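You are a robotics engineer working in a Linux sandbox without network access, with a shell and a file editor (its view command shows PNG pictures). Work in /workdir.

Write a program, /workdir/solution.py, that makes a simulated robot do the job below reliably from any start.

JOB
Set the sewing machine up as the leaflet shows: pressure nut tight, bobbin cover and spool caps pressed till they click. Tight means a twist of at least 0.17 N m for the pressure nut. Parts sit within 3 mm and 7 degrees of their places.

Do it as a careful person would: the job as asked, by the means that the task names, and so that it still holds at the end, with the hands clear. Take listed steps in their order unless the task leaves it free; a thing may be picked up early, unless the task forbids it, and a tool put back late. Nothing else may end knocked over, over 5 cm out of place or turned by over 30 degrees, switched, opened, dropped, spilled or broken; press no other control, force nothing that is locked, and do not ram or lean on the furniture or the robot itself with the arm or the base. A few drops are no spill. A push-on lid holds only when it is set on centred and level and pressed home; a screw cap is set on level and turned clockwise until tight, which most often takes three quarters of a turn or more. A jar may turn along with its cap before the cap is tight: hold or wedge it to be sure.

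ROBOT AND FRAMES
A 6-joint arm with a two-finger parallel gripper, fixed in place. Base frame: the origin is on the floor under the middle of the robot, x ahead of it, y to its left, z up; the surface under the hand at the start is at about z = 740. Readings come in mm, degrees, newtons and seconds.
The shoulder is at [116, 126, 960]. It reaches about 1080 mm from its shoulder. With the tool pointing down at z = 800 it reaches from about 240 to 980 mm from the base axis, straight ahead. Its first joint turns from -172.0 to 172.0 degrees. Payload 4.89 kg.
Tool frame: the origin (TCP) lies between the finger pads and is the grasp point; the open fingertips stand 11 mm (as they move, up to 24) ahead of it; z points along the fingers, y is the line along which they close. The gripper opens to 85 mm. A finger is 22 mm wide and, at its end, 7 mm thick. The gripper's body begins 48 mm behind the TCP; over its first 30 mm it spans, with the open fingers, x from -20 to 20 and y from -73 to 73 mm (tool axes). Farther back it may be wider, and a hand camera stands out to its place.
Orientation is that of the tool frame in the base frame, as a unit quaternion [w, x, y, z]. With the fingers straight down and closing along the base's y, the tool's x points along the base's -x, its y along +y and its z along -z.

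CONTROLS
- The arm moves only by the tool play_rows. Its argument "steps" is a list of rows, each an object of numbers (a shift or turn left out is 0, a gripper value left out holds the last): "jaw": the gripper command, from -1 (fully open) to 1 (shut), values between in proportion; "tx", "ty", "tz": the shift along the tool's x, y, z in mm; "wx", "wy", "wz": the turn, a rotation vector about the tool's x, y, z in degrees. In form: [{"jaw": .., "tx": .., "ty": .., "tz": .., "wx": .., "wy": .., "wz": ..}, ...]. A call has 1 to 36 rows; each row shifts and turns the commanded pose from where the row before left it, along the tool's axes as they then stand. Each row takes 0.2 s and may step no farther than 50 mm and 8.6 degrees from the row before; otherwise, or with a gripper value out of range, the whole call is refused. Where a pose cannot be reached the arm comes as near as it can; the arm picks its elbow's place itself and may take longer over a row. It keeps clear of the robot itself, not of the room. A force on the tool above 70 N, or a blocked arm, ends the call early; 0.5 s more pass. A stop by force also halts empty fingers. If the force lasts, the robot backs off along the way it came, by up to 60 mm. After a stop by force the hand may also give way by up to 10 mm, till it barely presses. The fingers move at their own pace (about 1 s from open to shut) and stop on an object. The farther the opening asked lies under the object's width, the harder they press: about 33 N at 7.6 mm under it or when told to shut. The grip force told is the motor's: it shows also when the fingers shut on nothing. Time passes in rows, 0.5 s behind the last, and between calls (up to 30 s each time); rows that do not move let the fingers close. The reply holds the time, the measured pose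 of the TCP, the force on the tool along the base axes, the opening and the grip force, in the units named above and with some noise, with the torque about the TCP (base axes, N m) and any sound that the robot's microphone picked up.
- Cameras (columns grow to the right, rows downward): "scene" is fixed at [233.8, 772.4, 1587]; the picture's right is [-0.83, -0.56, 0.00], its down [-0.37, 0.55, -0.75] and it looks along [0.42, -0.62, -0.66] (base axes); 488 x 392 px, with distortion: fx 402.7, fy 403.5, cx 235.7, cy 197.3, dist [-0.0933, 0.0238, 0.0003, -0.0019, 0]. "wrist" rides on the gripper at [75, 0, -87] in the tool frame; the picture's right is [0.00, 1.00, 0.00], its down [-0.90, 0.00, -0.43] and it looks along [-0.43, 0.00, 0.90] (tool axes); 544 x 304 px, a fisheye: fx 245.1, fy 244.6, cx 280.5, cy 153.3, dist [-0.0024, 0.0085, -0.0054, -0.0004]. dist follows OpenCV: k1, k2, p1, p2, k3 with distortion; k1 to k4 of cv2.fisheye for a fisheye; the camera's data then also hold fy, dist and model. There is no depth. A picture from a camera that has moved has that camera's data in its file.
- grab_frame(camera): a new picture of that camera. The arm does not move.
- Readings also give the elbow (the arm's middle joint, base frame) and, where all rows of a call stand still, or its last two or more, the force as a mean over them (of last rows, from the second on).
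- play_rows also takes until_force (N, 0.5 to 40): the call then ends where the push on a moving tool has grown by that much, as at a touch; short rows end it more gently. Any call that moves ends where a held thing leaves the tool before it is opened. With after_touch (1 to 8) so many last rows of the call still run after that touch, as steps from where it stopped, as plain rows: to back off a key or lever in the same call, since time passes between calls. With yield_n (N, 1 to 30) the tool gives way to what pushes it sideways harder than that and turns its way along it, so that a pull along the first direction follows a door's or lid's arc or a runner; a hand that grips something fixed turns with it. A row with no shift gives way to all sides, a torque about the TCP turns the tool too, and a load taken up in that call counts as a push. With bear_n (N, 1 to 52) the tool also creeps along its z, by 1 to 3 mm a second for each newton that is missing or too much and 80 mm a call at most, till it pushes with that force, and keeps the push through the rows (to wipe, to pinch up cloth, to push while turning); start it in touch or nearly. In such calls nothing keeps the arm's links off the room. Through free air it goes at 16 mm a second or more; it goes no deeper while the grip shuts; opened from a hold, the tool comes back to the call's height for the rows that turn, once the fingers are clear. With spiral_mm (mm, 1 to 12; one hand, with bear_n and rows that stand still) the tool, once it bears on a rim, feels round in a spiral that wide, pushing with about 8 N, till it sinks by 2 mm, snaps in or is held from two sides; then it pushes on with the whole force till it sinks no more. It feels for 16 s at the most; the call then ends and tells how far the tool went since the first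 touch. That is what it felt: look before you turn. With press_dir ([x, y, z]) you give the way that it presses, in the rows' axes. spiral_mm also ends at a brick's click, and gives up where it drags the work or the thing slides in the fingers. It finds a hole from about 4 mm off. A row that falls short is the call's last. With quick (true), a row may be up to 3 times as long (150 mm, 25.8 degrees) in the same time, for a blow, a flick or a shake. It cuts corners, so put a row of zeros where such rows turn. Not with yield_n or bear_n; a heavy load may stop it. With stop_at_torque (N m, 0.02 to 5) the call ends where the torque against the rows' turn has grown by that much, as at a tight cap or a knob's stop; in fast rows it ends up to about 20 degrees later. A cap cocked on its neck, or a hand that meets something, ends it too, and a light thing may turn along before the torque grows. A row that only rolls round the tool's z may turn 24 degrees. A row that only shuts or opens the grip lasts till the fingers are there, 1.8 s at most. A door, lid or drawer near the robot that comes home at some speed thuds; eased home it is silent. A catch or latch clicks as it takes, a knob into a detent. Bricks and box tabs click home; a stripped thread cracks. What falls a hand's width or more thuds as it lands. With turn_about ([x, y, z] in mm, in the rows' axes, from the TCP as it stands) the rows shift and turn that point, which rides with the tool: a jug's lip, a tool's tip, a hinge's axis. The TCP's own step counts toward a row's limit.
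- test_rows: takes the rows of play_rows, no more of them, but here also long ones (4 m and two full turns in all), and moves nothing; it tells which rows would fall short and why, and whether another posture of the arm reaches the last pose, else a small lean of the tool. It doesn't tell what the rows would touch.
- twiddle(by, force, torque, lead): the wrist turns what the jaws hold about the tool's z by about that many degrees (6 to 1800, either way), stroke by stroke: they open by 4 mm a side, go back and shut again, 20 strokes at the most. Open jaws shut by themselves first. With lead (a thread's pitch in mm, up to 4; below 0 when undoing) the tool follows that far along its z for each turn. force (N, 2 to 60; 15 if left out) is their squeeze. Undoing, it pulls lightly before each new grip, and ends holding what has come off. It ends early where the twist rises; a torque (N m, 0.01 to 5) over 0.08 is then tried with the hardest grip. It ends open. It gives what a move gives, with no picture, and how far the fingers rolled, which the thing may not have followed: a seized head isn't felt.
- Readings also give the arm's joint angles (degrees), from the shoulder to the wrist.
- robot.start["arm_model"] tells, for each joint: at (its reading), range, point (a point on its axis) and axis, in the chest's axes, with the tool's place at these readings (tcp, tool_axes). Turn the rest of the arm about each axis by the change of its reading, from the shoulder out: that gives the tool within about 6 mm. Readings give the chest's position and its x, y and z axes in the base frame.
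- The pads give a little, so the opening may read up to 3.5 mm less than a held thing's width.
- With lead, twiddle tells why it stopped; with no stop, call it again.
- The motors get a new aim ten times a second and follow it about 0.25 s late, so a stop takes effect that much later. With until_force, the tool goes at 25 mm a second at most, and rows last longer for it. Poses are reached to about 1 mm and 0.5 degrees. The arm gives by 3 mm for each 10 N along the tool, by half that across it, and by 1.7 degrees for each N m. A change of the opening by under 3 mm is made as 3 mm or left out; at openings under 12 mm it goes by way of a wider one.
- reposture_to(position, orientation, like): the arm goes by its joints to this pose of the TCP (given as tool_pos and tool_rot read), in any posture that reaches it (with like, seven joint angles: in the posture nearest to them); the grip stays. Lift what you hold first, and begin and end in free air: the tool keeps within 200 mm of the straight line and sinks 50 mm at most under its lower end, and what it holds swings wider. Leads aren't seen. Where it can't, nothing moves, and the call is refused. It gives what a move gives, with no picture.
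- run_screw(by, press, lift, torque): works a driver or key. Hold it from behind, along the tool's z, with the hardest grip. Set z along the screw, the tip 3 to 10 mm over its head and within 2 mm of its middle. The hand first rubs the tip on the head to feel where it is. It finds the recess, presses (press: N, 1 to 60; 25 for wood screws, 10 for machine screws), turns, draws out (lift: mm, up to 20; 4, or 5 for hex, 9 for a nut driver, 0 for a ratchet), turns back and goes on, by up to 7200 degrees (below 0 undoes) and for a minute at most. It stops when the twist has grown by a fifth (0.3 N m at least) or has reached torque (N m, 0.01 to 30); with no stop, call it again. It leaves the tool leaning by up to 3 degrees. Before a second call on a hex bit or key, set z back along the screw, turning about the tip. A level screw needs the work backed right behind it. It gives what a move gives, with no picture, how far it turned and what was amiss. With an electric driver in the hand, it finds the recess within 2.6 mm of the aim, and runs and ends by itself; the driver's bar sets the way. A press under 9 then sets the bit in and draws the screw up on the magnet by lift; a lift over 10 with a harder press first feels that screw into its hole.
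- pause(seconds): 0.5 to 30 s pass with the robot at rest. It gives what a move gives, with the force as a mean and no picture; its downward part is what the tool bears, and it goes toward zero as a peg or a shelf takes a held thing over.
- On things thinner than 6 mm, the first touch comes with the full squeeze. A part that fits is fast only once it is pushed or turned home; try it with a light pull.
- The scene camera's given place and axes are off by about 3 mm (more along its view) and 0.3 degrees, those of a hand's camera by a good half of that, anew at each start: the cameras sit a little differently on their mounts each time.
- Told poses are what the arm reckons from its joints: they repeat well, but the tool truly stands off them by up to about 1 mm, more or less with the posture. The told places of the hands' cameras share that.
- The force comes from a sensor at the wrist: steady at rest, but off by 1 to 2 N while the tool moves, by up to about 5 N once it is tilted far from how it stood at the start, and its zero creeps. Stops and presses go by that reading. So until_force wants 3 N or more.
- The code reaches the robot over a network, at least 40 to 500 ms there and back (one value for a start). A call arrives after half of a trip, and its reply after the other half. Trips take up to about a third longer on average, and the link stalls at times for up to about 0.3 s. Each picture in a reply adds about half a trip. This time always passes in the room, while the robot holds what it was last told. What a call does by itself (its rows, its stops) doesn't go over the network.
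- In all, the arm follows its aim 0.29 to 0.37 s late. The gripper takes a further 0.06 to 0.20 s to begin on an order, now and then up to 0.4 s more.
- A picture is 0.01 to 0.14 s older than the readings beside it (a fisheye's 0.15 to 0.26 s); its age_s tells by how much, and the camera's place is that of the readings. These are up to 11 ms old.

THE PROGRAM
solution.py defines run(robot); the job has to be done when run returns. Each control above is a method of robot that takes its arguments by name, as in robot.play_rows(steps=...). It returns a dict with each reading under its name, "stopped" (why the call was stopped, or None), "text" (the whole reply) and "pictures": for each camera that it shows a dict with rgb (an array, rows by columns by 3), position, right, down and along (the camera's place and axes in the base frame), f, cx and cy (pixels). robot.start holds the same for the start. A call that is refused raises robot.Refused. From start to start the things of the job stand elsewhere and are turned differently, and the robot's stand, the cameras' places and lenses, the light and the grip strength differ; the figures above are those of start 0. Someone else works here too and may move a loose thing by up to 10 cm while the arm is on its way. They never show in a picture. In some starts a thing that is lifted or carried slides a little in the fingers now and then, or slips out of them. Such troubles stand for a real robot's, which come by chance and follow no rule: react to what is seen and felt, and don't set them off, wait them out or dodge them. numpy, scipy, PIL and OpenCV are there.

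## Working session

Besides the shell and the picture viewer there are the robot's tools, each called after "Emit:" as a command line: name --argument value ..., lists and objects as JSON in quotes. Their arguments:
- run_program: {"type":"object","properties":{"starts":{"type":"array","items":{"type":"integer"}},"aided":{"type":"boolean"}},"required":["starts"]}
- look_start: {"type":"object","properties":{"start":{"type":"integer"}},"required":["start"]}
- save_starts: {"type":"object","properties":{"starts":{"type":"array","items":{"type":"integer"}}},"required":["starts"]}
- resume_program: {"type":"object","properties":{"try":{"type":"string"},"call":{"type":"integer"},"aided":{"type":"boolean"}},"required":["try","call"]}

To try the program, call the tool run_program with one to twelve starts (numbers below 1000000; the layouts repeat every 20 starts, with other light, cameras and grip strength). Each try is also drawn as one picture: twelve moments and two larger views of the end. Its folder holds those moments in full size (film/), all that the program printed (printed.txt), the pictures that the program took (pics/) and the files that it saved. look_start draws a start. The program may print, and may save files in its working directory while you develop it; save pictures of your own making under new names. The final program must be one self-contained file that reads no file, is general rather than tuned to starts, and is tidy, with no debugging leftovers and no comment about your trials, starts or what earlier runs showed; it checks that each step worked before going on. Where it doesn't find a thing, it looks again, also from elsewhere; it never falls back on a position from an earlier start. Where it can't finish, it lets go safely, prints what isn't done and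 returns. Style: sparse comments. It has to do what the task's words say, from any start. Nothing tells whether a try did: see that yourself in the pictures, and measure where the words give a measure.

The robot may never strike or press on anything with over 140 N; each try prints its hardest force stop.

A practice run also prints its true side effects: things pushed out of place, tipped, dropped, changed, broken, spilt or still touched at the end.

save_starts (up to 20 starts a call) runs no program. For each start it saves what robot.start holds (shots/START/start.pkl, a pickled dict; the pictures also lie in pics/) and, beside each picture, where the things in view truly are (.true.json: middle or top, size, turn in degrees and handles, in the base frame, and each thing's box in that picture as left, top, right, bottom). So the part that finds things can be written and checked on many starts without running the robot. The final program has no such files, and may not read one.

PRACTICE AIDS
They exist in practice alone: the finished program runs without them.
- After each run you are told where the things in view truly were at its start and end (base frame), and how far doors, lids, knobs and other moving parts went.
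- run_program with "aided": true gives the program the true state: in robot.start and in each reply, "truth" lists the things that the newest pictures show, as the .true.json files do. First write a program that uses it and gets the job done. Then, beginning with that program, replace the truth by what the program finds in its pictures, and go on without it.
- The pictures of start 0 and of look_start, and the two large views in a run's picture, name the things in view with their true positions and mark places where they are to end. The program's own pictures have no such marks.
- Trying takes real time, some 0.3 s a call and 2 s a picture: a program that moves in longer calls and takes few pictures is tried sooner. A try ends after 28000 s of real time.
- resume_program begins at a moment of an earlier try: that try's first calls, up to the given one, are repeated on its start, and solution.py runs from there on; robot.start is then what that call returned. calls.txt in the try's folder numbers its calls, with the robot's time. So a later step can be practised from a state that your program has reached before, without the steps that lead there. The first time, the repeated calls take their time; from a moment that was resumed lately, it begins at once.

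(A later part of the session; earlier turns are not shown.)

```bash
cd /workdir && wc -l src/*.py && cat build.sh
```

```text
  149 src/arm.py
   67 src/arm0.py
   37 src/devlog.py
  237 src/find.py
  129 src/geo.py
  401 src/job.py
  185 src/plan.py
  268 src/shapes.py
  168 src/vision.py
   41 src/x1.py
   29 src/x2.py
 1711 total
#!/bin/bash
cd /workdir/src
if [ "$1" = dev ]; then cat geo.py devlog.py shapes.py vision.py find.py arm.py plan.py job.py > ../solution.py
else cat geo.py shapes.py vision.py find.py arm.py plan.py job.py | grep -v '# DEV$' > ../solution.py; fi
python3 -c "import ast;ast.parse(open('/workdir/solution.py').read())"
```

```bash
cd /workdir && cat src/geo.py src/shapes.py
```

```text
import copy
from dataclasses import dataclass
from functools import cached_property, lru_cache
from itertools import islice, product
from operator import attrgetter, itemgetter

import cv2
import numpy as np
from scipy import ndimage, optimize
from scipy.spatial.transform import Rotation

AHEAD, LEFT, UP = np.eye(3)
first, by_score = itemgetter(0), attrgetter("score")


def norm(v):
    return np.sqrt(np.einsum("...i,...i", v, v))


def unit(v):
    v = np.asarray(v, float)
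    return v / np.maximum(norm(v), 1e-12)[..., None]


def rot(axis, degrees):
    return turned(unit(axis) * np.radians(degrees))


def down(yaw):
    """Tool pointing down; at yaw 0 the hand camera is on the -x side."""
    return rot(UP, yaw) @ np.diag([-1.0, 1.0, -1.0])


def angle(a, b):
    return np.degrees(np.arccos(np.clip(np.dot(a, b), -1, 1)))


def swing(axis):
    """The shortest turn that takes UP to the axis, as a rotation vector."""
    side = np.cross(UP, axis)
    return np.radians(angle(UP, axis)) * (unit(side) if side.any() else np.array([0.0, 1.0, 0.0]))


def turned(vector):
    return cv2.Rodrigues(np.asarray(vector, float))[0]


class Pose:
    def __init__(self, p=(0, 0, 0), R=np.eye(3)):
        self.p, self.R = np.array(p, float), R

    def __call__(self, points):
        return np.asarray(points, float) @ self.R.T + self.p

    def __matmul__(self, other):
        return Pose(self(other.p), self.R @ other.R)

    def __add__(self, shift):
        return Pose(self.p + shift, self.R)

    @property
    def axis(self):
        return self.R[:, 2]

    @property
    def inverse(self):
        return Pose(-self.p @ self.R, self.R.T)

    def local(self, points):
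        return (np.asarray(points, float) - self.p) @ self.R

    def gap(self, other):
        cosine = (np.trace(self.R.T @ other.R) - 1) / 2
        return norm(self.p - other.p), np.degrees(np.arccos(np.clip(cosine, -1, 1)))


class View:
    """A picture with its camera."""

    def __init__(self, pic):
        self.rgb = pic.get("rgb")
        self.pos = np.array(pic["position"], float)
        u, _, vt = np.linalg.svd(np.array([pic["right"], pic["down"], pic["along"]], float).T)
        self.axes = u @ vt
        self.focal = np.array([pic["f"], pic.get("fy", pic["f"])], float)
        self.centre = np.array([pic["cx"], pic["cy"]], float)
        self.dist = np.array(pic["dist"], float)
        self.fisheye = pic["model"] == "fisheye"

    def project(self, points):
        q = (np.asarray(points, float) - self.pos) @ self.axes
        k = self.dist
        if self.fisheye:
            r = np.maximum(np.hypot(q[..., 0], q[..., 1]), 1e-9)
            t = np.arctan2(r, q[..., 2])
            s = t * t
            gain = t * (1 + s * (k[0] + s * (k[1] + s * (k[2] + s * k[3])))) / r
            xy = q[..., :2] * gain[..., None]
        else:
            x, y = q[..., 0] / q[..., 2], q[..., 1] / q[..., 2]
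            s = x * x + y * y
            g = 1 + s * (k[0] + s * (k[1] + s * k[4]))
            xy = np.stack([x * g + 2 * k[2] * x * y + k[3] * (s + 2 * x * x),
                           y * g + k[2] * (s + 2 * y * y) + 2 * k[3] * x * y], -1)
        return xy * self.focal + self.centre

    def rays(self, pixels):
        xy = (np.asarray(pixels, float) - self.centre) / self.focal
        k = self.dist
        if self.fisheye:
            r = np.maximum(np.hypot(xy[..., 0], xy[..., 1]), 1e-9)
            t = r
            for _ in range(6):
                s = t * t
                t = r / (1 + s * (k[0] + s * (k[1] + s * (k[2] + s * k[3]))))
            q = np.concatenate([xy * (np.sin(t) / r)[..., None], np.cos(t)[..., None]], -1)
        else:
            x, y = xy[..., 0], xy[..., 1]
            for _ in range(8):
                s = x * x + y * y
                g = 1 + s * (k[0] + s * (k[1] + s * k[4]))
                x, y = ((xy[..., 0] - 2 * k[2] * x * y - k[3] * (s + 2 * x * x)) / g,
                        (xy[..., 1] - k[2] * (s + 2 * y * y) - 2 * k[3] * x * y) / g)
            q = unit(np.stack([x, y, np.ones_like(x)], -1))
        return q @ self.axes.T

    def on_level(self, pixels, z):
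        d = self.rays(pixels)
        return self.pos + d * ((z - self.pos[2]) / d[..., 2])[..., None]


# ---------------------------------------------------------------- shapes

SKIN = 0.08


def slab(start, step, low, high):
    step = np.where(abs(step) < 1e-9, 1e-9, step)
    a, b = (low - start) / step, (high - start) / step
    return np.minimum(a, b), np.maximum(a, b)


def line(a, b, pitch):
    a, b = np.asarray(a, float), np.asarray(b, float)
    n = int(np.clip(norm(b - a) / pitch, 1, 50))
    return a + (b - a) * ((np.arange(n) + 0.5) / n)[:, None], np.tile(unit(b - a), (n, 1))


def spaced(a, b, pitch):
    return np.linspace(a, b, int((b - a) / pitch) + 2)


def spokes(count):
    a = np.arange(count) * 2 * np.pi / count
    return np.stack([np.cos(a), np.sin(a), 0 * a], 1)


def joined(pieces):
    return [np.concatenate(column) for column in zip(*pieces)]


class Box:
    bore = 0

    def __init__(self, x, y, z, paint=None):
        self.low, self.high = np.sort(np.array([x, y, z], float)).T
        self.paint = paint

    def distance(self, points):
        q = np.maximum(self.low - points, points - self.high)
        return norm(np.maximum(q, 0)) + np.minimum(q.max(-1), 0)

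    def hit(self, eye, rays):
        a, b = slab(eye[:, None], rays.T, self.low[:, None] + SKIN, self.high[:, None] - SKIN)
        enter = a.max(0)
        return np.where((0 < enter) & (enter < b.min(0)), enter, np.inf)

    @cached_property
    def rims(self):
        corners = np.array(list(product(*zip(self.low, self.high))))
        return joined(line(corners[i], corners[i + k], 1.8) for i in range(8) for k in (1, 2, 4) if not i & k)

    def edges(self, eye):
        return self.rims

    def skin(self, pitch):
        faces = []
        for k in range(3):
            spans = [spaced(a, b, pitch) for a, b in zip(self.low, self.high)]
            spans[k] = self.low[k], self.high[k]
            faces += product(*spans)
        return np.unique(faces, axis=0)


class Tube:
    """An upright cylinder; a bore goes down to `floor` above its foot, or right through."""

    def __init__(self, radius, z, paint=None, bore=0, floor=-1, at=(0, 0)):
        self.radius, self.z, self.paint, self.bore, self.floor = radius, z, paint, bore, floor
        self.at = np.array([*at, 0.0])
        self.low, self.high = self.at + [-radius, -radius, z[0]], self.at + [radius, radius, z[1]]

    def distance(self, points):
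        a = norm(points[..., :2] - self.at[:2]) - self.radius
        b = np.maximum(self.z[0] - points[..., 2], points[..., 2] - self.z[1])
        return np.hypot(np.maximum(a, 0), np.maximum(b, 0)) + np.minimum(np.maximum(a, b), 0)

    def hit(self, eye, rays):
        x, y, z = eye - self.at
        square = np.maximum(rays[:, 0] ** 2 + rays[:, 1] ** 2, 1e-9)
        middle = -(x * rays[:, 0] + y * rays[:, 1]) / square

        def span(radius, low, high):
            half = np.sqrt(np.maximum(middle ** 2 - (x * x + y * y - radius ** 2) / square, 0))
            a, b = slab(z, rays[:, 2], low, high)
            return np.maximum(a, middle - half), np.minimum(b, middle + half)

        enter, leave = span(self.radius - SKIN, self.z[0] + SKIN, self.z[1] - SKIN)
        if self.bore:
            a, b = span(self.bore + SKIN, self.z[0] + self.floor - SKIN, self.z[1] + 1)
            enter = np.where((a <= enter) & (enter < b), b, enter)
        return np.where((0 < enter) & (enter < leave), enter, np.inf)

    @cached_property
    def rims(self):
        circles = [(self.radius, z) for z in self.z]
        if self.bore:
            circles += [(self.bore, self.z[1]), (self.bore, self.z[0] + max(self.floor, 0))]
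        rings = [(r, z, spokes(int(np.clip(4 * r, 20, 56)))) for r, z in circles]
        return joined((self.at + r * out + UP * z, np.cross(UP, out)) for r, z, out in rings)

    def edges(self, eye):
        x, y, _ = eye - self.at
        spread = np.arccos(self.radius / max(np.hypot(x, y), self.radius))
        sides = [self.at + self.radius * np.array([np.cos(a), np.sin(a), 0])
                 for a in np.arctan2(y, x) + np.array([-spread, spread])]
        return joined([self.rims] + [line(s + UP * self.z[0], s + UP * self.z[1], 1.5) for s in sides])

    def skin(self, pitch):
        rings = [*product([self.radius], spaced(*self.z, pitch)), *product(spaced(self.bore, self.radius, pitch)[:-1], self.z)]
        return np.concatenate([self.at + UP * z + r * spokes(int(2 * np.pi * r / pitch) + 3) for r, z in rings])


class Solid:
    """A union of pieces; those without paint hide and obstruct but aren't looked for."""

    def __init__(self, *pieces):
        self.pieces = pieces
        self.painted = [piece for piece in pieces if piece.paint]
        self.lows, self.highs = np.array([[piece.low, piece.high] for piece in pieces]).swapaxes(0, 1)
        self.bounds = Box(*zip(self.lows.min(0), self.highs.max(0)))

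    def distance(self, points):
        return np.min([piece.distance(points) for piece in self.pieces], 0)

    def clearance(self, centres, radii, plenty=20.0):
        """The gaps to some spheres, up to plenty."""
        gaps = np.full(len(centres), plenty)
        near = self.bounds.distance(centres) - radii < plenty
        if near.any():
            centres, radii = centres[near], radii[near]
            low, high = (centres - radii[:, None]).min(0) - plenty, (centres + radii[:, None]).max(0) + plenty
            for k in np.flatnonzero(((self.lows < high) & (self.highs > low)).all(1)):
                gaps[near] = np.minimum(gaps[near], self.pieces[k].distance(centres) - radii)
        return gaps

    def hit(self, eye, rays):
        """How many ray lengths from the eye each ray meets the solid."""
        return np.min([piece.hit(eye, rays) for piece in self.pieces], 0)

    def outline(self, eye):
        points, tangents = joined(piece.edges(eye) for piece in self.painted)
        seen = self.hit(eye, points - eye) > 1
        return points[seen], tangents[seen]

    @cached_property
    def hull(self):
        return np.concatenate([piece.skin(5) for piece in self.pieces])


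def fingertip(opening):
    """How far the fingertips stand ahead of the TCP."""
    return np.sqrt(57.5 ** 2 - (opening / 2 - 5.5) ** 2) - 33


@lru_cache(None)
def fingers(opening):
    half, tip = opening / 2, fingertip(opening)
    sizes = [(11, half, half + 7.5, tip - 37.5, tip), (8, half + 7, half + 13.5, tip - 40, tip - 6),
             (19, half, half + 31, tip - 60, tip - 39), (20, 0.6 * half, 52 + half / 2, -50, tip - 52),
             (20, 0, 64 + half / 4, -92, -46)]
    return Solid(*[Box((-x, x), (side * a, side * b), (c, d)) for x, a, b, c, d in sizes for side in (-1, 1)])


@lru_cache(None)
def hand_points(opening):
    """Points on the hand, with the room that each is to keep."""
    body = [Tube(38, (-190, -95)), Box((-55, -33), (-14, 14), (-117, -80)), Box((38, 97), (-14, 14), (-118, -80))]
    grain = [(4, 0.5)] * 2 + [(6, 1)] * 2 + [(11, 4)] * 6 + [(12, 5)] * 3
    skins = [(piece.skin(pitch), room) for piece, (pitch, room) in zip([*fingers(opening).pieces, *body], grain)]
    return joined((points, np.full(len(points), float(room))) for points, room in skins)


# The board's and the machine's frames: origin in the middle of the mat, x to the rear, y toward the needle.
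TABLE_Z = -10
PIN_HOLDERS = (-40, -385), (40, -385)
FELT_STANDS = (-85, -245), (-85, -315)
MAT = Box((-149.2, 149.2), (-429, 429), (TABLE_Z, 0), "mat")
BOARD = Solid(MAT, Tube(2.5, (0, 6), at=(86, 245)),
              *[Tube(10.8, (0, 16), "wood", bore=3.2, floor=1, at=at) for at in PIN_HOLDERS],
              *[Tube(9, (0, 9), at=at) for at in FELT_STANDS],
              *[Box((x - 3, x + 3), (310, 350), (0, 8), "wood") for x in (14, 46)])
RACE, STUD, HEAD_PIN, WHEEL_PIN, WINDER = [(8, y) for y in (127, 59, -7, -65, -121)]
BED_Z = 38.5
MACHINE = Solid(
    Box((-95, 95), (-177, 177), (0, 30), "walnut"), Box((-83, 83), (-165, 165), (30, 36)),
    Box((-83, 83), (-165, 102), (30, BED_Z)), Box((-83, -19), (102, 165), (30, BED_Z)),
    Box((35, 83), (102, 165), (30, BED_Z)), Box((-19, 35), (152, 165), (30, BED_Z)),
    Tube(20, (33, 36.05), "grey", at=RACE),
    Tube(43, (36, 62), at=(8, -113)), Tube(31, (36, 200), at=(8, -113)), Box((-38, 8), (-130, -96), (68, 102)),
    Box((-14, 30), (-113, 40), (160, 208)), Box((-14, 30), (39, 81), (104, 212)), Box((-34, 8), (45, 72), (125, 195)),
    Box((-42, 58), (-180, -155), (135, 235)), Box((-5, 21), (-160, -130), (172, 198)),
    Tube(3, (212, 245), "grey", at=STUD),
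    *[Tube(13.5, (200, 221), "black", bore=2.9, floor=7, at=at) for at in (HEAD_PIN, WHEEL_PIN)],
    Tube(11.4, (198, 217), "grey", at=WINDER), Tube(3, (217, 230), at=WINDER))
LEAFLET = Solid(Box((0, 3), (-210, 210), (0, 300), "grey"))


@dataclass(eq=False)
class Kind:
    """A sort of part, standing on its foot at the origin."""
    name: str
    solid: Solid
    width: float  # between the fingers
    holds: list  # a height on its axis, and how far the fingertips reach past that point
    max_pitch: float = 20  # between the tool and its axis as it goes into its seat
    reversible: bool = True
    round: bool = True

    def __post_init__(self):
        self.height = self.solid.hull[:, 2].max()
        self.radius = norm(self.solid.hull[:, :2]).max()
        self.paints = {piece.paint for piece in self.solid.painted} - {"wood", "bare"}
        self.convincing = 0.28 if "chrome" in self.paints else 0.5  # the likeness that it takes to believe in one

    def middle(self, pose):
        return pose(UP * self.height / 2)

    def flipped(self, pose):
        return pose @ Pose(UP * self.height, rot(LEFT, 180))


def reel(radius, height, flange, core, bore, paints):
    spans = (0, flange), (flange, height - flange), (height - flange, height)
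    return Solid(*[Tube(r, z, paint, bore) for r, z, paint in zip((radius, core, radius), spans, paints)])


CASE = Kind("bobbin case", Solid(Tube(15.8, (0, 14), "black", 10.7, 2)), 32, [(11, 3), (9, 5)], reversible=False)
FULL_BOBBIN = Kind("full bobbin", reel(10.3, 11.7, 1.2, 9.8, 2.6, ("grey", "teal", "grey")), 20.6, [(9, 3), (7, 4)])
EMPTY_BOBBIN = Kind("empty bobbin", reel(10.3, 11.7, 1.2, 4.5, 2.6, ("bare", "bare", "grey")), 20.6,
                    [(6, 5.4), (10, 6), (10, 3.5)], max_pitch=0)
COVER = Kind("bobbin cover", Solid(Box((-21, 21), (-23, 23), (0, 4.7)), Box((-24, 24), (-26, 26), (4.7, 5), "grey"),
                                   Box((-5.3, 5.3), (-12.8, 12.8), (5, 13), "grey")),
             26, [(10, 4), (11, 3), (11.5, 2)], max_pitch=11, reversible=False, round=False)
SPRING = Kind("presser spring", Solid(Tube(5.8, (0, 20), "chrome", 4.3)), 12, [(13, 8), (14, 4.5), (15, 2)], max_pitch=90)
NUT = Kind("pressure nut", Solid(Tube(7, (0, 4), bore=3), Tube(12.2, (4, 14), "brass", 3)), 24.8,
           [(9, 6), (10, 3.5)], max_pitch=0, reversible=False)
PIN = Kind("spool pin", Solid(Tube(2.9, (0, 72), "chrome")), 6, [(60, 10), (56, 2.3)], max_pitch=90)
FELT = Kind("spool felt", Solid(Tube(13.8, (0, 3.6), "red", 3.2)), 28, [(2, 4), (2, 1.4)])
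TEAL_SPOOL, PINK_SPOOL = SPOOLS = [
    Kind(f"{paint} spool", reel(15, 43, 4, 14, 3.2, ("wood", paint, "wood")), 29.5, [(30, 10), (22, 9)], max_pitch=90)
    for paint in ("teal", "pink")]
CAP = Kind("spool cap", Solid(Tube(13.5, (0, 3), "grey", 3.2), Tube(6.7, (3, 15), "grey")), 14,
           [(10, 5.5), (11, 3.3), (12, 2.5)], max_pitch=0, reversible=False)
STANDS = {PIN: [(at, 0) for at in PIN_HOLDERS], FELT: [(at, 9) for at in FELT_STANDS]}


@dataclass(eq=False)
class Step:
    kind: Kind
    at: tuple
    entry: float  # height of the part's foot where it meets its seat
    release: float  # where the fingers let go
    home: float
    push: float = 0
    clicks: bool = False


STEPS = [Step(CASE, RACE, 36, 31, 22), Step(FULL_BOBBIN, RACE, 36, 32, 24),
         Step(COVER, RACE, 39, 36, 36, push=38, clicks=True),
         Step(SPRING, STUD, 245, 213, 212), Step(NUT, STUD, 245, 240, 232),
         Step(EMPTY_BOBBIN, WINDER, 230, 217, 217, push=16),
         *[Step(PIN, at, 221, 207, 207, push=30) for at in (HEAD_PIN, WHEEL_PIN)],
         *[Step(FELT, at, 279, 224.5, 221) for at in (HEAD_PIN, WHEEL_PIN)],
         Step(TEAL_SPOOL, HEAD_PIN, 279, 226, 225), Step(PINK_SPOOL, WHEEL_PIN, 279, 226, 225),
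         *[Step(CAP, at, 279, 268.5, 268.5, push=26, clicks=True) for at in (HEAD_PIN, WHEEL_PIN)]]
KINDS = list(dict.fromkeys(step.kind for step in STEPS))
```

```bash
cd /workdir && cat src/vision.py src/find.py
```

```text
# ---------------------------------------------------------------- seeing

MOUNT = Pose((75, 0, -87), rot(LEFT, -25.5) @ rot(UP, 90))
# From log red, green and blue to brightness, red against green, and green against blue.
OPPONENTS = np.float32([[0.3, 0.55, 0.15], [1, -1, 0], [0, 1, -1]])


def sample(image, pixels):
    shape = pixels.shape[:-1] + image.shape[2:]
    if not pixels.size:
        return np.zeros(shape)
    grid = np.asarray(pixels, np.float32).reshape(-1, pixels.shape[-2], 2)
    return cv2.remap(image, grid, None, cv2.INTER_LINEAR, borderMode=cv2.BORDER_REPLICATE).reshape(shape)


def doubled(directions):
    x, y = directions.T
    return np.stack([x * x - y * y, 2 * x * y], 1)


def ramp(value, no, yes):
    return np.clip(2 * (value - no) / (yes - no) - 1, -1, 1)


class Picture(View):
    def __init__(self, pic):
        super().__init__(pic)
        self.told = Pose(self.pos, self.axes)
        self.tone = np.log(cv2.GaussianBlur(np.float32(self.rgb), (0, 0), 0.6) + 20) @ OPPONENTS.T
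        hue = cv2.GaussianBlur(self.tone[..., 1:], (0, 0), 0.8)
        self.contrast = np.dstack([self.tone[..., 0], hue * np.float32([2, 1.2])])
        rows, columns = np.mgrid[:self.rgb.shape[0], :self.rgb.shape[1]]
        self.pixels = np.dstack([columns, rows])[::2, ::2] + 0.5
        self.hide([])

    def correct(self, correction):
        camera = self.told @ correction
        self.pos, self.axes = camera.p, camera.R

    def hide(self, things):
        """Note how far the camera sees at each pixel, given the solids in its way and their poses."""
        depth = np.where(norm((self.pixels - self.centre) / self.focal) < 1.06, 5000.0, 0)
        depth[[0, -1]] = depth[:, [0, -1]] = 0
        rays = self.rays(self.pixels).reshape(-1, 3)
        for solid, pose in things:
            depth = np.minimum(depth, solid.hit(pose.local(self.pos), rays @ pose.R).reshape(depth.shape))
        self.depth = cv2.erode(np.float32(depth), np.ones((3, 3)))

    def sees(self, points, pixels):
        column, row = np.moveaxis(np.clip((pixels + 0.5) / 2, 0, np.array(self.depth.shape[::-1]) - 1).astype(int), -1, 0)
        return norm(points - self.pos) < self.depth[row, column] + 6

    @cached_property
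    def grain(self):
        """The direction of the edge at each pixel as a doubled angle, fading where there is none."""
        dx, dy = [cv2.Scharr(self.contrast, -1, k, 1 - k, scale=1 / 32) for k in (1, 0)]
        xx, yy, xy = (dx * dx).sum(2), (dy * dy).sum(2), (dx * dy).sum(2)
        scale = 0.7 * (xx + yy) + 0.5 * cv2.GaussianBlur(xx + yy, (0, 0), 1.5) + 0.025 ** 2
        return np.dstack([xx - yy, 2 * xy]) / scale[..., None]

    def paint(self, mat):
        """Rate each pixel from -1 to 1 for each paint, with the mat's colour as the white balance."""
        light, red, yellow = np.moveaxis(self.tone - np.float32(mat), 2, 0)
        cool = red - 1.15 * yellow  # nil on both the mat and the table
        shade = cv2.GaussianBlur(light, (0, 0), 4) - light
        tests = {"grey": [ramp(cool, 0, 0.08), ramp(red, 0.23, 0.15), ramp(light, -0.95, -0.55)],
                 "black": [ramp(cool - 0.1 * light, 0.07, 0.14), ramp(abs(red), 0.22, 0.12), ramp(light, -0.1, -0.45)],
                 "brass": [ramp(yellow - 0.9 * red, 0.06, 0.3), ramp(yellow, 0.1, 0.3)],
                 "teal": [ramp(red, 0, -0.2)],
                 "pink": [ramp(red, 0.25, 0.5), ramp(yellow, -0.05, -0.2)],
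                 "red": [ramp(red, 0.3, 0.6), ramp(abs(yellow), 0.22, 0.12)],
                 "wood": [ramp(red, 0.05, 0.3), ramp(yellow, 0.04, 0.25), ramp(yellow, 0.55, 0.4)],
                 "chrome": [ramp(0.25 * abs(shade) + np.maximum(cool, 0) + np.clip(0.1 - abs(red - 0.1), 0, 0.04), 0.01, 0.11),
                            ramp(abs(red - 0.1), 0.2, 0.12), ramp(yellow, 0.3, 0.2)],
                 "bare": [ramp(red, -0.08, 0.03)],
                 "hole": [ramp(shade, -0.02, 0.15)]}
        self.paints = {name: np.float32(np.min(values, 0)) for name, values in tests.items()}


class Trace:
    """A solid's visible edges as they fall in one picture."""

    def __init__(self, view, solid, pose):
        points, tangents = solid.outline(pose.local(view.pos))
        points, tangents = pose(points), tangents @ pose.R.T
        seen = view.sees(points, view.project(points))
        self.view, self.points, self.tangents, self.share = view, points[seen], tangents[seen], seen.mean()
        across = unit(np.cross(self.points - view.pos, self.tangents))
        self.pixels, ahead, aside = view.project([self.points, self.points + self.tangents / 10, self.points + across / 10])
        self.normals = unit((ahead - self.pixels)[:, ::-1] * [1, -1])
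        self.pull = across * 10 * ((aside - self.pixels) * self.normals).sum(1, keepdims=True)

    def slopes(self, frame):
        """Pixels across the edge for each mm of shift and degree of turn in the frame."""
        return np.hstack([self.pull @ frame.R, np.radians(np.cross(self.points - frame.p, self.pull)) @ frame.R])

    def steps(self, reach):
        """The clearest colour steps across each edge point: their offsets and weights."""
        offsets = np.arange(-reach - 1, reach + 1.1, 0.5)
        profile = sample(self.view.contrast, self.pixels[:, None] + offsets[:, None] * self.normals[:, None])
        rise = ndimage.gaussian_filter1d(norm(profile[:, 2:] - profile[:, :-2]), 0.8, axis=1)
        before, peak, after = rise[:, :-2], rise[:, 1:-1], rise[:, 2:]
        weight = np.where((peak > before) & (peak >= after), peak ** 2 / (peak ** 2 + 0.05 ** 2), 0)
        weight *= np.sqrt(peak / (ndimage.maximum_filter1d(peak, 13, axis=1) + 1e-6))
        where = offsets[2:-2] + np.clip(0.25 * (after - before) / np.maximum(2 * peak - before - after, 1e-6), -1, 1)
        best = np.argsort(-weight, 1)[:, :4]
        return np.take_along_axis(where, best, 1), np.take_along_axis(weight, best, 1)


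def matches(offsets, weights, expected, blur):
    likely = weights * np.exp(-0.5 * ((offsets - expected[:, None]) / blur) ** 2) + 1e-12
    total = likely.sum(1)
    return (likely * offsets).sum(1) / total, total / (total + 0.25)


def adjust(slopes, offsets, weights, leeway, so_far, reach):
    """The change of the unknowns that brings the edges onto the steps, within their leeway."""
    change = np.zeros(len(leeway))
    stiffness = 1 / np.square(leeway)
    for blur in np.geomspace(reach / 2, max(reach / 6, 0.6), 7):
        goal, trust = matches(offsets, weights, slopes @ change, blur)
        weighted = slopes.T * trust / (1 + blur ** 2)
        change = np.linalg.solve(weighted @ slopes + np.diag(stiffness), weighted @ goal - stiffness * so_far)
    return change


def nudge(change):
    return Pose(change[:3], turned(np.radians(change[3:])))


def fit(views, solid, pose, leeway, reaches=(4, 2), frame=None):
    """Fit a pose to the pictures' edges; leeway is in mm and degrees along and about the frame's axes."""
    frame = frame or Pose(pose.p)
    body, so_far = frame.inverse @ pose, np.zeros(6)
    for reach in reaches:
        traces = [Trace(view, solid, frame @ body) for view in views]
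        change = adjust(*joined((trace.slopes(frame), *trace.steps(reach)) for trace in traces), leeway, so_far, reach)
        frame, so_far = frame @ nudge(change), so_far + change
    return frame @ body


def agreement(views, solid, pose):
    """How well the solid's visible edges lie along the pictures' edges; 1 at best."""
    traces = [Trace(view, solid, pose) for view in views]
    grain, normals = joined((sample(trace.view.grain, trace.pixels), trace.normals) for trace in traces)
    return (grain * doubled(normals)).sum() / (len(grain) + 1)


def calibrate(views, board, machine):
    """Fit the hand camera's seat on its mount together with the poses of the board and the machine."""
    poses, so_far = [Pose(), board, machine], np.zeros(18)
    leeway = [3, 3, 4, 0.3, 0.3, 0.3] + 2 * [20, 20, 5, 0.002, 0.002, 3]
    for reach in 10, 6, 4, 2, 2:
        rows = []
        for view, (k, solid) in product(views, ((1, BOARD), (2, MACHINE))):
            trace = Trace(view, solid, poses[k])
            slopes = np.zeros((len(trace.points), 3, 6))
            slopes[:, 0], slopes[:, k] = -trace.slopes(Pose(view.pos, view.axes)), trace.slopes(poses[k])
            rows.append((slopes.reshape(-1, 18), *trace.steps(reach)))
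        change = adjust(*joined(rows), leeway, so_far, reach)
        poses, so_far = [pose @ nudge(part) for pose, part in zip(poses, change.reshape(3, 6))], so_far + change
        for view in views:
            view.correct(poses[0])
            if reach == 6:
                view.hide([(fingers(view.opening), view.tool), (MACHINE, poses[2])])
    return poses


def likeness(views, solid, pose, shifts=np.zeros((1, 3))):
    """How well the pictures show the solid, by edges and by paint, for each shift of the pose; 1 at best."""
    middle = pose(solid.hull.mean(0))
    size = norm(pose(solid.hull) - middle).max() * 1.2 + 1.5
    grid = np.dstack(np.meshgrid(*[np.linspace(-size, size, 22)] * 2)).reshape(-1, 2)
    total, weights, shown = np.zeros(len(shifts)), 1e-12, 0
    for view in views:
        trace = Trace(view, solid, pose)
        if trace.share < 0.3:
            continue
        moves = np.float32(view.project(middle + shifts) - view.project(middle))[:, None]
        thin = slice(None, None, 1 + len(trace.pixels) // 130)
        grain = sample(view.grain, np.float32(trace.pixels[thin]) + moves)
        edges = np.tensordot(grain, doubled(trace.normals[thin])) / grain.shape[1]

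        points = middle + grid @ turned(swing(unit(view.pos - middle)))[:, :2].T
        pixels = np.float32(view.project(points))
        eye, rays = pose.local(view.pos), (points - view.pos) @ pose.R
        hits = np.array([piece.hit(eye, rays) for piece in solid.pieces])
        on = hits.min(0) < np.inf
        spots = eye + rays * np.where(on, hits.min(0), 1)[:, None]
        seen = view.sees(pose(spots), pixels)
        patches = {}
        for k, piece in enumerate(solid.pieces):
            mine = seen & on & (hits.argmin(0) == k)
            hole = mine & (norm(spots[:, :2]) < piece.bore + 0.2) & (piece.bore > 0 and piece.paint not in ("black", "red"))
            for paint, mask in (piece.paint, mine & ~hole), ("hole", hole):
                if paint and mask.any():
                    patches[paint] = patches.get(paint, False) | mask
        around = seen & ~on & cv2.dilate(np.uint8(on).reshape(22, 22), np.ones((5, 5))).astype(bool).ravel()
        colours, shares = 0, 1e-9
        for paint, mask in patches.items():
            rating = sample(view.paints[paint], pixels[mask] + moves).mean(1)
            if paint not in ("hole", "wood") and around.any():
                rating -= np.maximum(sample(view.paints[paint], pixels[around] + moves), 0).mean(1)
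            share = mask.sum() / (mask.sum() + 20)
            colours, shares = colours + share * rating, shares + share
        weight = trace.share ** 2 / norm(middle - view.pos) ** 2
        total, weights = total + weight * (0.65 * edges + 0.35 * colours / shares), weights + weight
        shown += trace.share
    return total / weights * min(0.4 + shown, 1)


def level_grid(half_x, half_y, pitch):
    return np.dstack(np.meshgrid(spaced(-half_x, half_x, pitch), spaced(-half_y, half_y, pitch), 0, indexing="ij"))


def best_shift(views, solid, pose, reach):
    shifts = level_grid(reach, reach, reach / 5.9).reshape(-1, 3)
    scores = likeness(views, solid, pose, shifts)
    return scores.max(), pose + shifts[scores.argmax()]


def find_board(views, level):
    """The green mat on the wooden table, with its front toward the robot; None if it doesn't show."""
    points = level_grid(900, 1300, 6) + [500, 0, level]
    mat = table = 0
    for view in views:
        pixels = view.project(points)
        light, red, yellow = np.moveaxis(sample(view.tone, pixels), 2, 0)
        known = view.sees(points, pixels) & (light > 4.4)
        mat = mat + known * np.minimum(ramp(red + yellow, 0.4, 0.25), ramp(1.15 * yellow - red, 0.05, 0.15))
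        table = table + known * ramp(red + yellow, 0.2, 0.4)
    patch, found = level_grid(500, 500, 6), []
    for yaw in range(0, 180, 3):
        R = rot(UP, yaw)
        off = (abs(patch @ R)[..., :2] - MAT.high[:2]).max(2)
        bands = (mat, (off < 0) & (off > -50)), (table, (off > 0) & (off < 40))
        votes = sum(cv2.filter2D(np.float32(np.clip(image, -1, 1)), -1, band / band.sum(), borderType=cv2.BORDER_CONSTANT)
                    for image, band in bands)
        found.append((votes.max() / 2, yaw, Pose(points.reshape(-1, 3)[votes.argmax()], R)))
    votes, _, board = max(found)
    LOG("board votes", float(votes))  # DEV
    if board.R[:, 0] @ board.p < 0:
        board = board @ Pose(R=rot(UP, 180))
    return fit(views, Solid(MAT), board, [10, 10, 0.3, 0.01, 0.01, 3], (8, 4)) if votes > 0.4 else None


def mat_colour(views, board):
    points = board(level_grid(135, 410, 12).reshape(-1, 3))
    seen = [sample(view.tone, view.project(points))[view.sees(points, view.project(points))] for view in views]
    return np.median(np.concatenate(seen), 0)


FLAT, LYING, LEANING = (4, 4, 0.03, 0.01, 0.01, 15), (4, 4, 0.2, 0.3, 0.3, 15), (4, 4, 2, 8, 8, 15)
STOOD = 0.15, 0.15, 0.05, 0.15, 0.15, 0.01
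PLAUSIBLE, ODD = 0.25, 0.05


@dataclass(eq=False)
class Part:
    kind: Kind
    pose: Pose
    score: float = 0.0
    seated: bool = False

    @property
    def middle(self):
        return self.kind.middle(self.pose)

    def overlaps(self, other):
        return min(a.kind.solid.distance(a.pose.local(b.middle)) for a, b in ((self, other), (other, self))) < 4


class Scene:
    """What stands where."""

    def __init__(self, board):
        self.board = self.machine = board
        self.leaflet = board @ Pose((160, 275, TABLE_Z), rot(LEFT, 30))  # as near as it can stand, till it is seen
        self.parts = []

    def find_leaflet(self, views):
        guesses = [self.board @ Pose((x, y, TABLE_Z), rot(UP, yaw) @ rot(LEFT, 30))
                   for x, y, yaw in product((200, 245), (245, 300), range(-16, 17, 8))]
        pose = max((fit(views, LEAFLET, guess, [15, 25, 0.1, 0.01, 0.01, 4], (24, 12, 6, 3)) for guess in guesses),
                   key=lambda pose: likeness(views, LEAFLET, pose)[0])
        LOG("leaflet", self.board.local(pose.p), likeness(views, LEAFLET, pose))  # DEV
        if likeness(views, LEAFLET, pose)[0] > 0.6:
            self.leaflet = pose

    def support(self, points):
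        """The points dropped onto the table, the mat or the machine's bed."""
        def over(box, pose):
            return (abs(pose.local(points)[..., :2]) < box.high[:2]).all(-1)

        base, bed = MACHINE.pieces[:2]
        z = np.select([over(bed, self.machine), over(base, self.machine), over(MAT, self.board)],
                      [BED_Z, base.high[2], 0], TABLE_Z)
        return points * [1, 1, 0] + (z + self.board.p[2])[..., None] * UP

    def rests(self, kind, spot):
        """The ways for a part to lie at a spot, each as a pose, a leeway and a doubt."""
        def laid(R, z):
            return Pose([*spot[:2], z - (kind.solid.hull @ R[2]).min()] - R[:, 2] * [1, 1, 0] * kind.height / 2, R)

        x, y, _ = self.board.local(spot)
        for at, z in STANDS.get(kind, []):
            if np.hypot(x - at[0], y - at[1]) < 12:
                return [(self.board @ Pose((*at, z)), STOOD, -0.1)]
        beyond, outward = max((abs(x) - MAT.high[0], AHEAD * np.sign(x)), (abs(y) - MAT.high[1], LEFT * np.sign(y)), key=first)
        outward = self.board.R @ outward
        floors = np.unique(self.support(spot + np.outer([-1, 0, 1], outward) * (kind.radius + 4))[:, 2])
        turns = [rot(UP, yaw) for yaw in ([0] if kind.round else range(0, 180, 15))]
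        ways = [(laid(R, z), FLAT, 0) for R, z in product(turns, floors) if kind is not PIN]
        if kind.height < 20:
            if -8 < beyond < kind.radius + 8:
                ways += [(laid(rot(np.cross(UP, outward), tilt) @ R, floors[0]), LEANING, 0.02)
                         for tilt, R in product((28, 43) if kind.round else [20], turns)]
            ways += ([(laid(rot(side, 25), floors[-1]), LEANING, 0.08) for side in spokes(6)] if kind.round else
                     [(laid(R, floors[-1] + 6), LEANING, 0.03) for R in turns])
        if not kind.reversible:
            ways += [(laid(R @ rot(LEFT, 180), z), *((FLAT, ODD) if kind.round else (LEANING, 0.2)))
                     for R, z in product(turns, floors)]
        if kind not in (COVER, FELT):
            sides = spokes(36 if kind is PIN else 16)
            tilt, leeway = (119, LEANING) if kind is CAP else (90, LYING)
            ways += [(laid(rot(side, tilt), z), leeway, 0 if kind in SPOOLS else ODD + 0.01)
                     for side, z in product(sides[:len(sides) // (1 + kind.reversible)], floors)]
        return ways

    def unrest(self, kind, pose):
        """By how many mm a part would sink in, or lack support on some side."""
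        points = pose(kind.solid.hull)
        flat = self.board.local(points)
        gaps = np.min([flat[:, 2] - TABLE_Z, BOARD.distance(flat), MACHINE.distance(self.machine.local(points))], 0)
        sides = (points - kind.middle(pose)) @ spokes(8).T > -3
        return max(-gaps.min(), *[gaps[side].min() - 1 for side in sides.T])

    def shows(self, view, spot):
        return view.sees(spot, view.project(spot)) and all(
            part.kind.solid.hit(part.pose.local(view.pos), [spot - view.pos] @ part.pose.R) > 1
            for part in self.parts if norm(part.middle - spot) < 70)

    def examine(self, kind, spot, views, thorough):
        """The best account of what lies at the spot as a part of that kind."""
        views = [view for view in views if self.shows(view, spot)]
        views = sorted(views, key=lambda view: norm(view.pos - spot))[:3]
        tried = [(*best_shift(views, kind.solid, pose, 1 if leeway is STOOD else 8 + kind.height / 4), leeway, doubt)
                 for pose, leeway, doubt in self.rests(kind, spot) if thorough or doubt < ODD]
        best = Part(kind, Pose(spot), -1)
        for way in {t[2:] for t in tried}:
            for score, pose, leeway, doubt in sorted((t for t in tried if t[2:] == way), key=first)[-2:]:
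                if score > 0.08:
                    pose = fit(views, kind.solid, pose, leeway, (5, 3, 2) if kind.round else (7, 5, 3, 2), Pose(kind.middle(pose)))
                    if leeway is not STOOD:
                        doubt += np.clip(0.05 * (self.unrest(kind, pose) - 1), 0, 0.25)
                    best = max(best, Part(kind, pose, likeness(views, kind.solid, pose)[0] - doubt), key=by_score)
        return best

    def search(self, kind, views, centre, spans, count, thorough=False):
        """Parts of a kind within the spans round the centre, the likeliest first; known parts are passed over."""
        points = self.support(centre + level_grid(*spans, 2.5) @ self.board.R.T) + UP * min(0.7 * kind.height, kind.width * 0.7)
        votes, weights = 0, 1e-12
        for view in views:
            pixels = view.project(points)
            weight = view.sees(points, pixels) / norm(points - view.pos) ** 3
            rating = np.max([sample(view.paints[paint], pixels) for paint in kind.paints], 0)
            votes, weights = votes + weight * np.maximum(rating, 0), weights + weight
        blobs = ndimage.white_tophat(ndimage.grey_closing(votes / weights, 3), int(kind.radius) + 7)
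        blobs = np.subtract(*[cv2.GaussianBlur(blobs, (0, 0), max(kind.radius, 6) * k) for k in (0.2, 0.5)])
        peaks = (blobs == ndimage.maximum_filter(blobs, 7)) & (blobs > 0.02)
        if "chrome" in kind.paints:
            peaks &= abs(MAT.distance(self.board.local(points) * [1, 1, 0]) - 4) > 3.9
        spots = [self.board((*at, z + 10)) for at, z in STANDS.get(kind, [])]
        spots = [spot for spot in [*spots, *points[peaks][np.argsort(-blobs[peaks])]]
                 if (abs((spot - centre) @ self.board.R)[:2] < spans).all()
                 and all(part.kind.solid.distance(part.pose.local(spot)) > 4 for part in self.parts)]
        found = [self.examine(kind, spot, views, thorough) for spot in spots[:count]]
        return sorted((part for part in found if not any(map(part.overlaps, self.parts))), key=by_score, reverse=True)

    def take_stock(self, wanted, views, thorough=False):
        """Look all over the board for the wanted kinds, and note those that are found."""
        wanted = list(wanted)
        for count, batch in ((4, (CASE, NUT, FELT, TEAL_SPOOL, PINK_SPOOL)), (10, (COVER, FULL_BOBBIN, EMPTY_BOBBIN, CAP)),
                             (2 + 8 * thorough, [PIN]), (12, [SPRING])):
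            found = [part for kind in batch if kind in wanted
                     for part in self.search(kind, views, self.board.p, (230, 500), count, thorough)]
            for part in sorted(found, key=by_score, reverse=True):
                if part.kind in wanted and part.score > PLAUSIBLE and not any(map(part.overlaps, self.parts)):
                    wanted.remove(part.kind)
                    self.parts.append(part)
            self.rivals = getattr(self, "rivals", []) + found  # DEV

    def refresh(self, view, busy):
        """Follow up the loose parts, but for the busy one, that the picture no longer shows where they were."""
        for part in [part for part in self.parts if not part.seated and part is not busy and part.kind is not PIN]:
            self.parts.remove(part)
            if (norm(part.middle - view.pos) < 260 and self.shows(view, part.middle)
                    and Trace(view, part.kind.solid, part.pose).share > 0.8
                    and likeness([view], part.kind.solid, part.pose)[0] < 0.15):
                found = self.search(part.kind, [view], part.middle, (120, 120), 3)
                LOG("gone", part.kind.name, *[np.r_[f.middle, f.score] for f in found[:1]])  # DEV
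                part = next((other for other in found if other.score > part.kind.convincing), part)
            self.parts.append(part)
```

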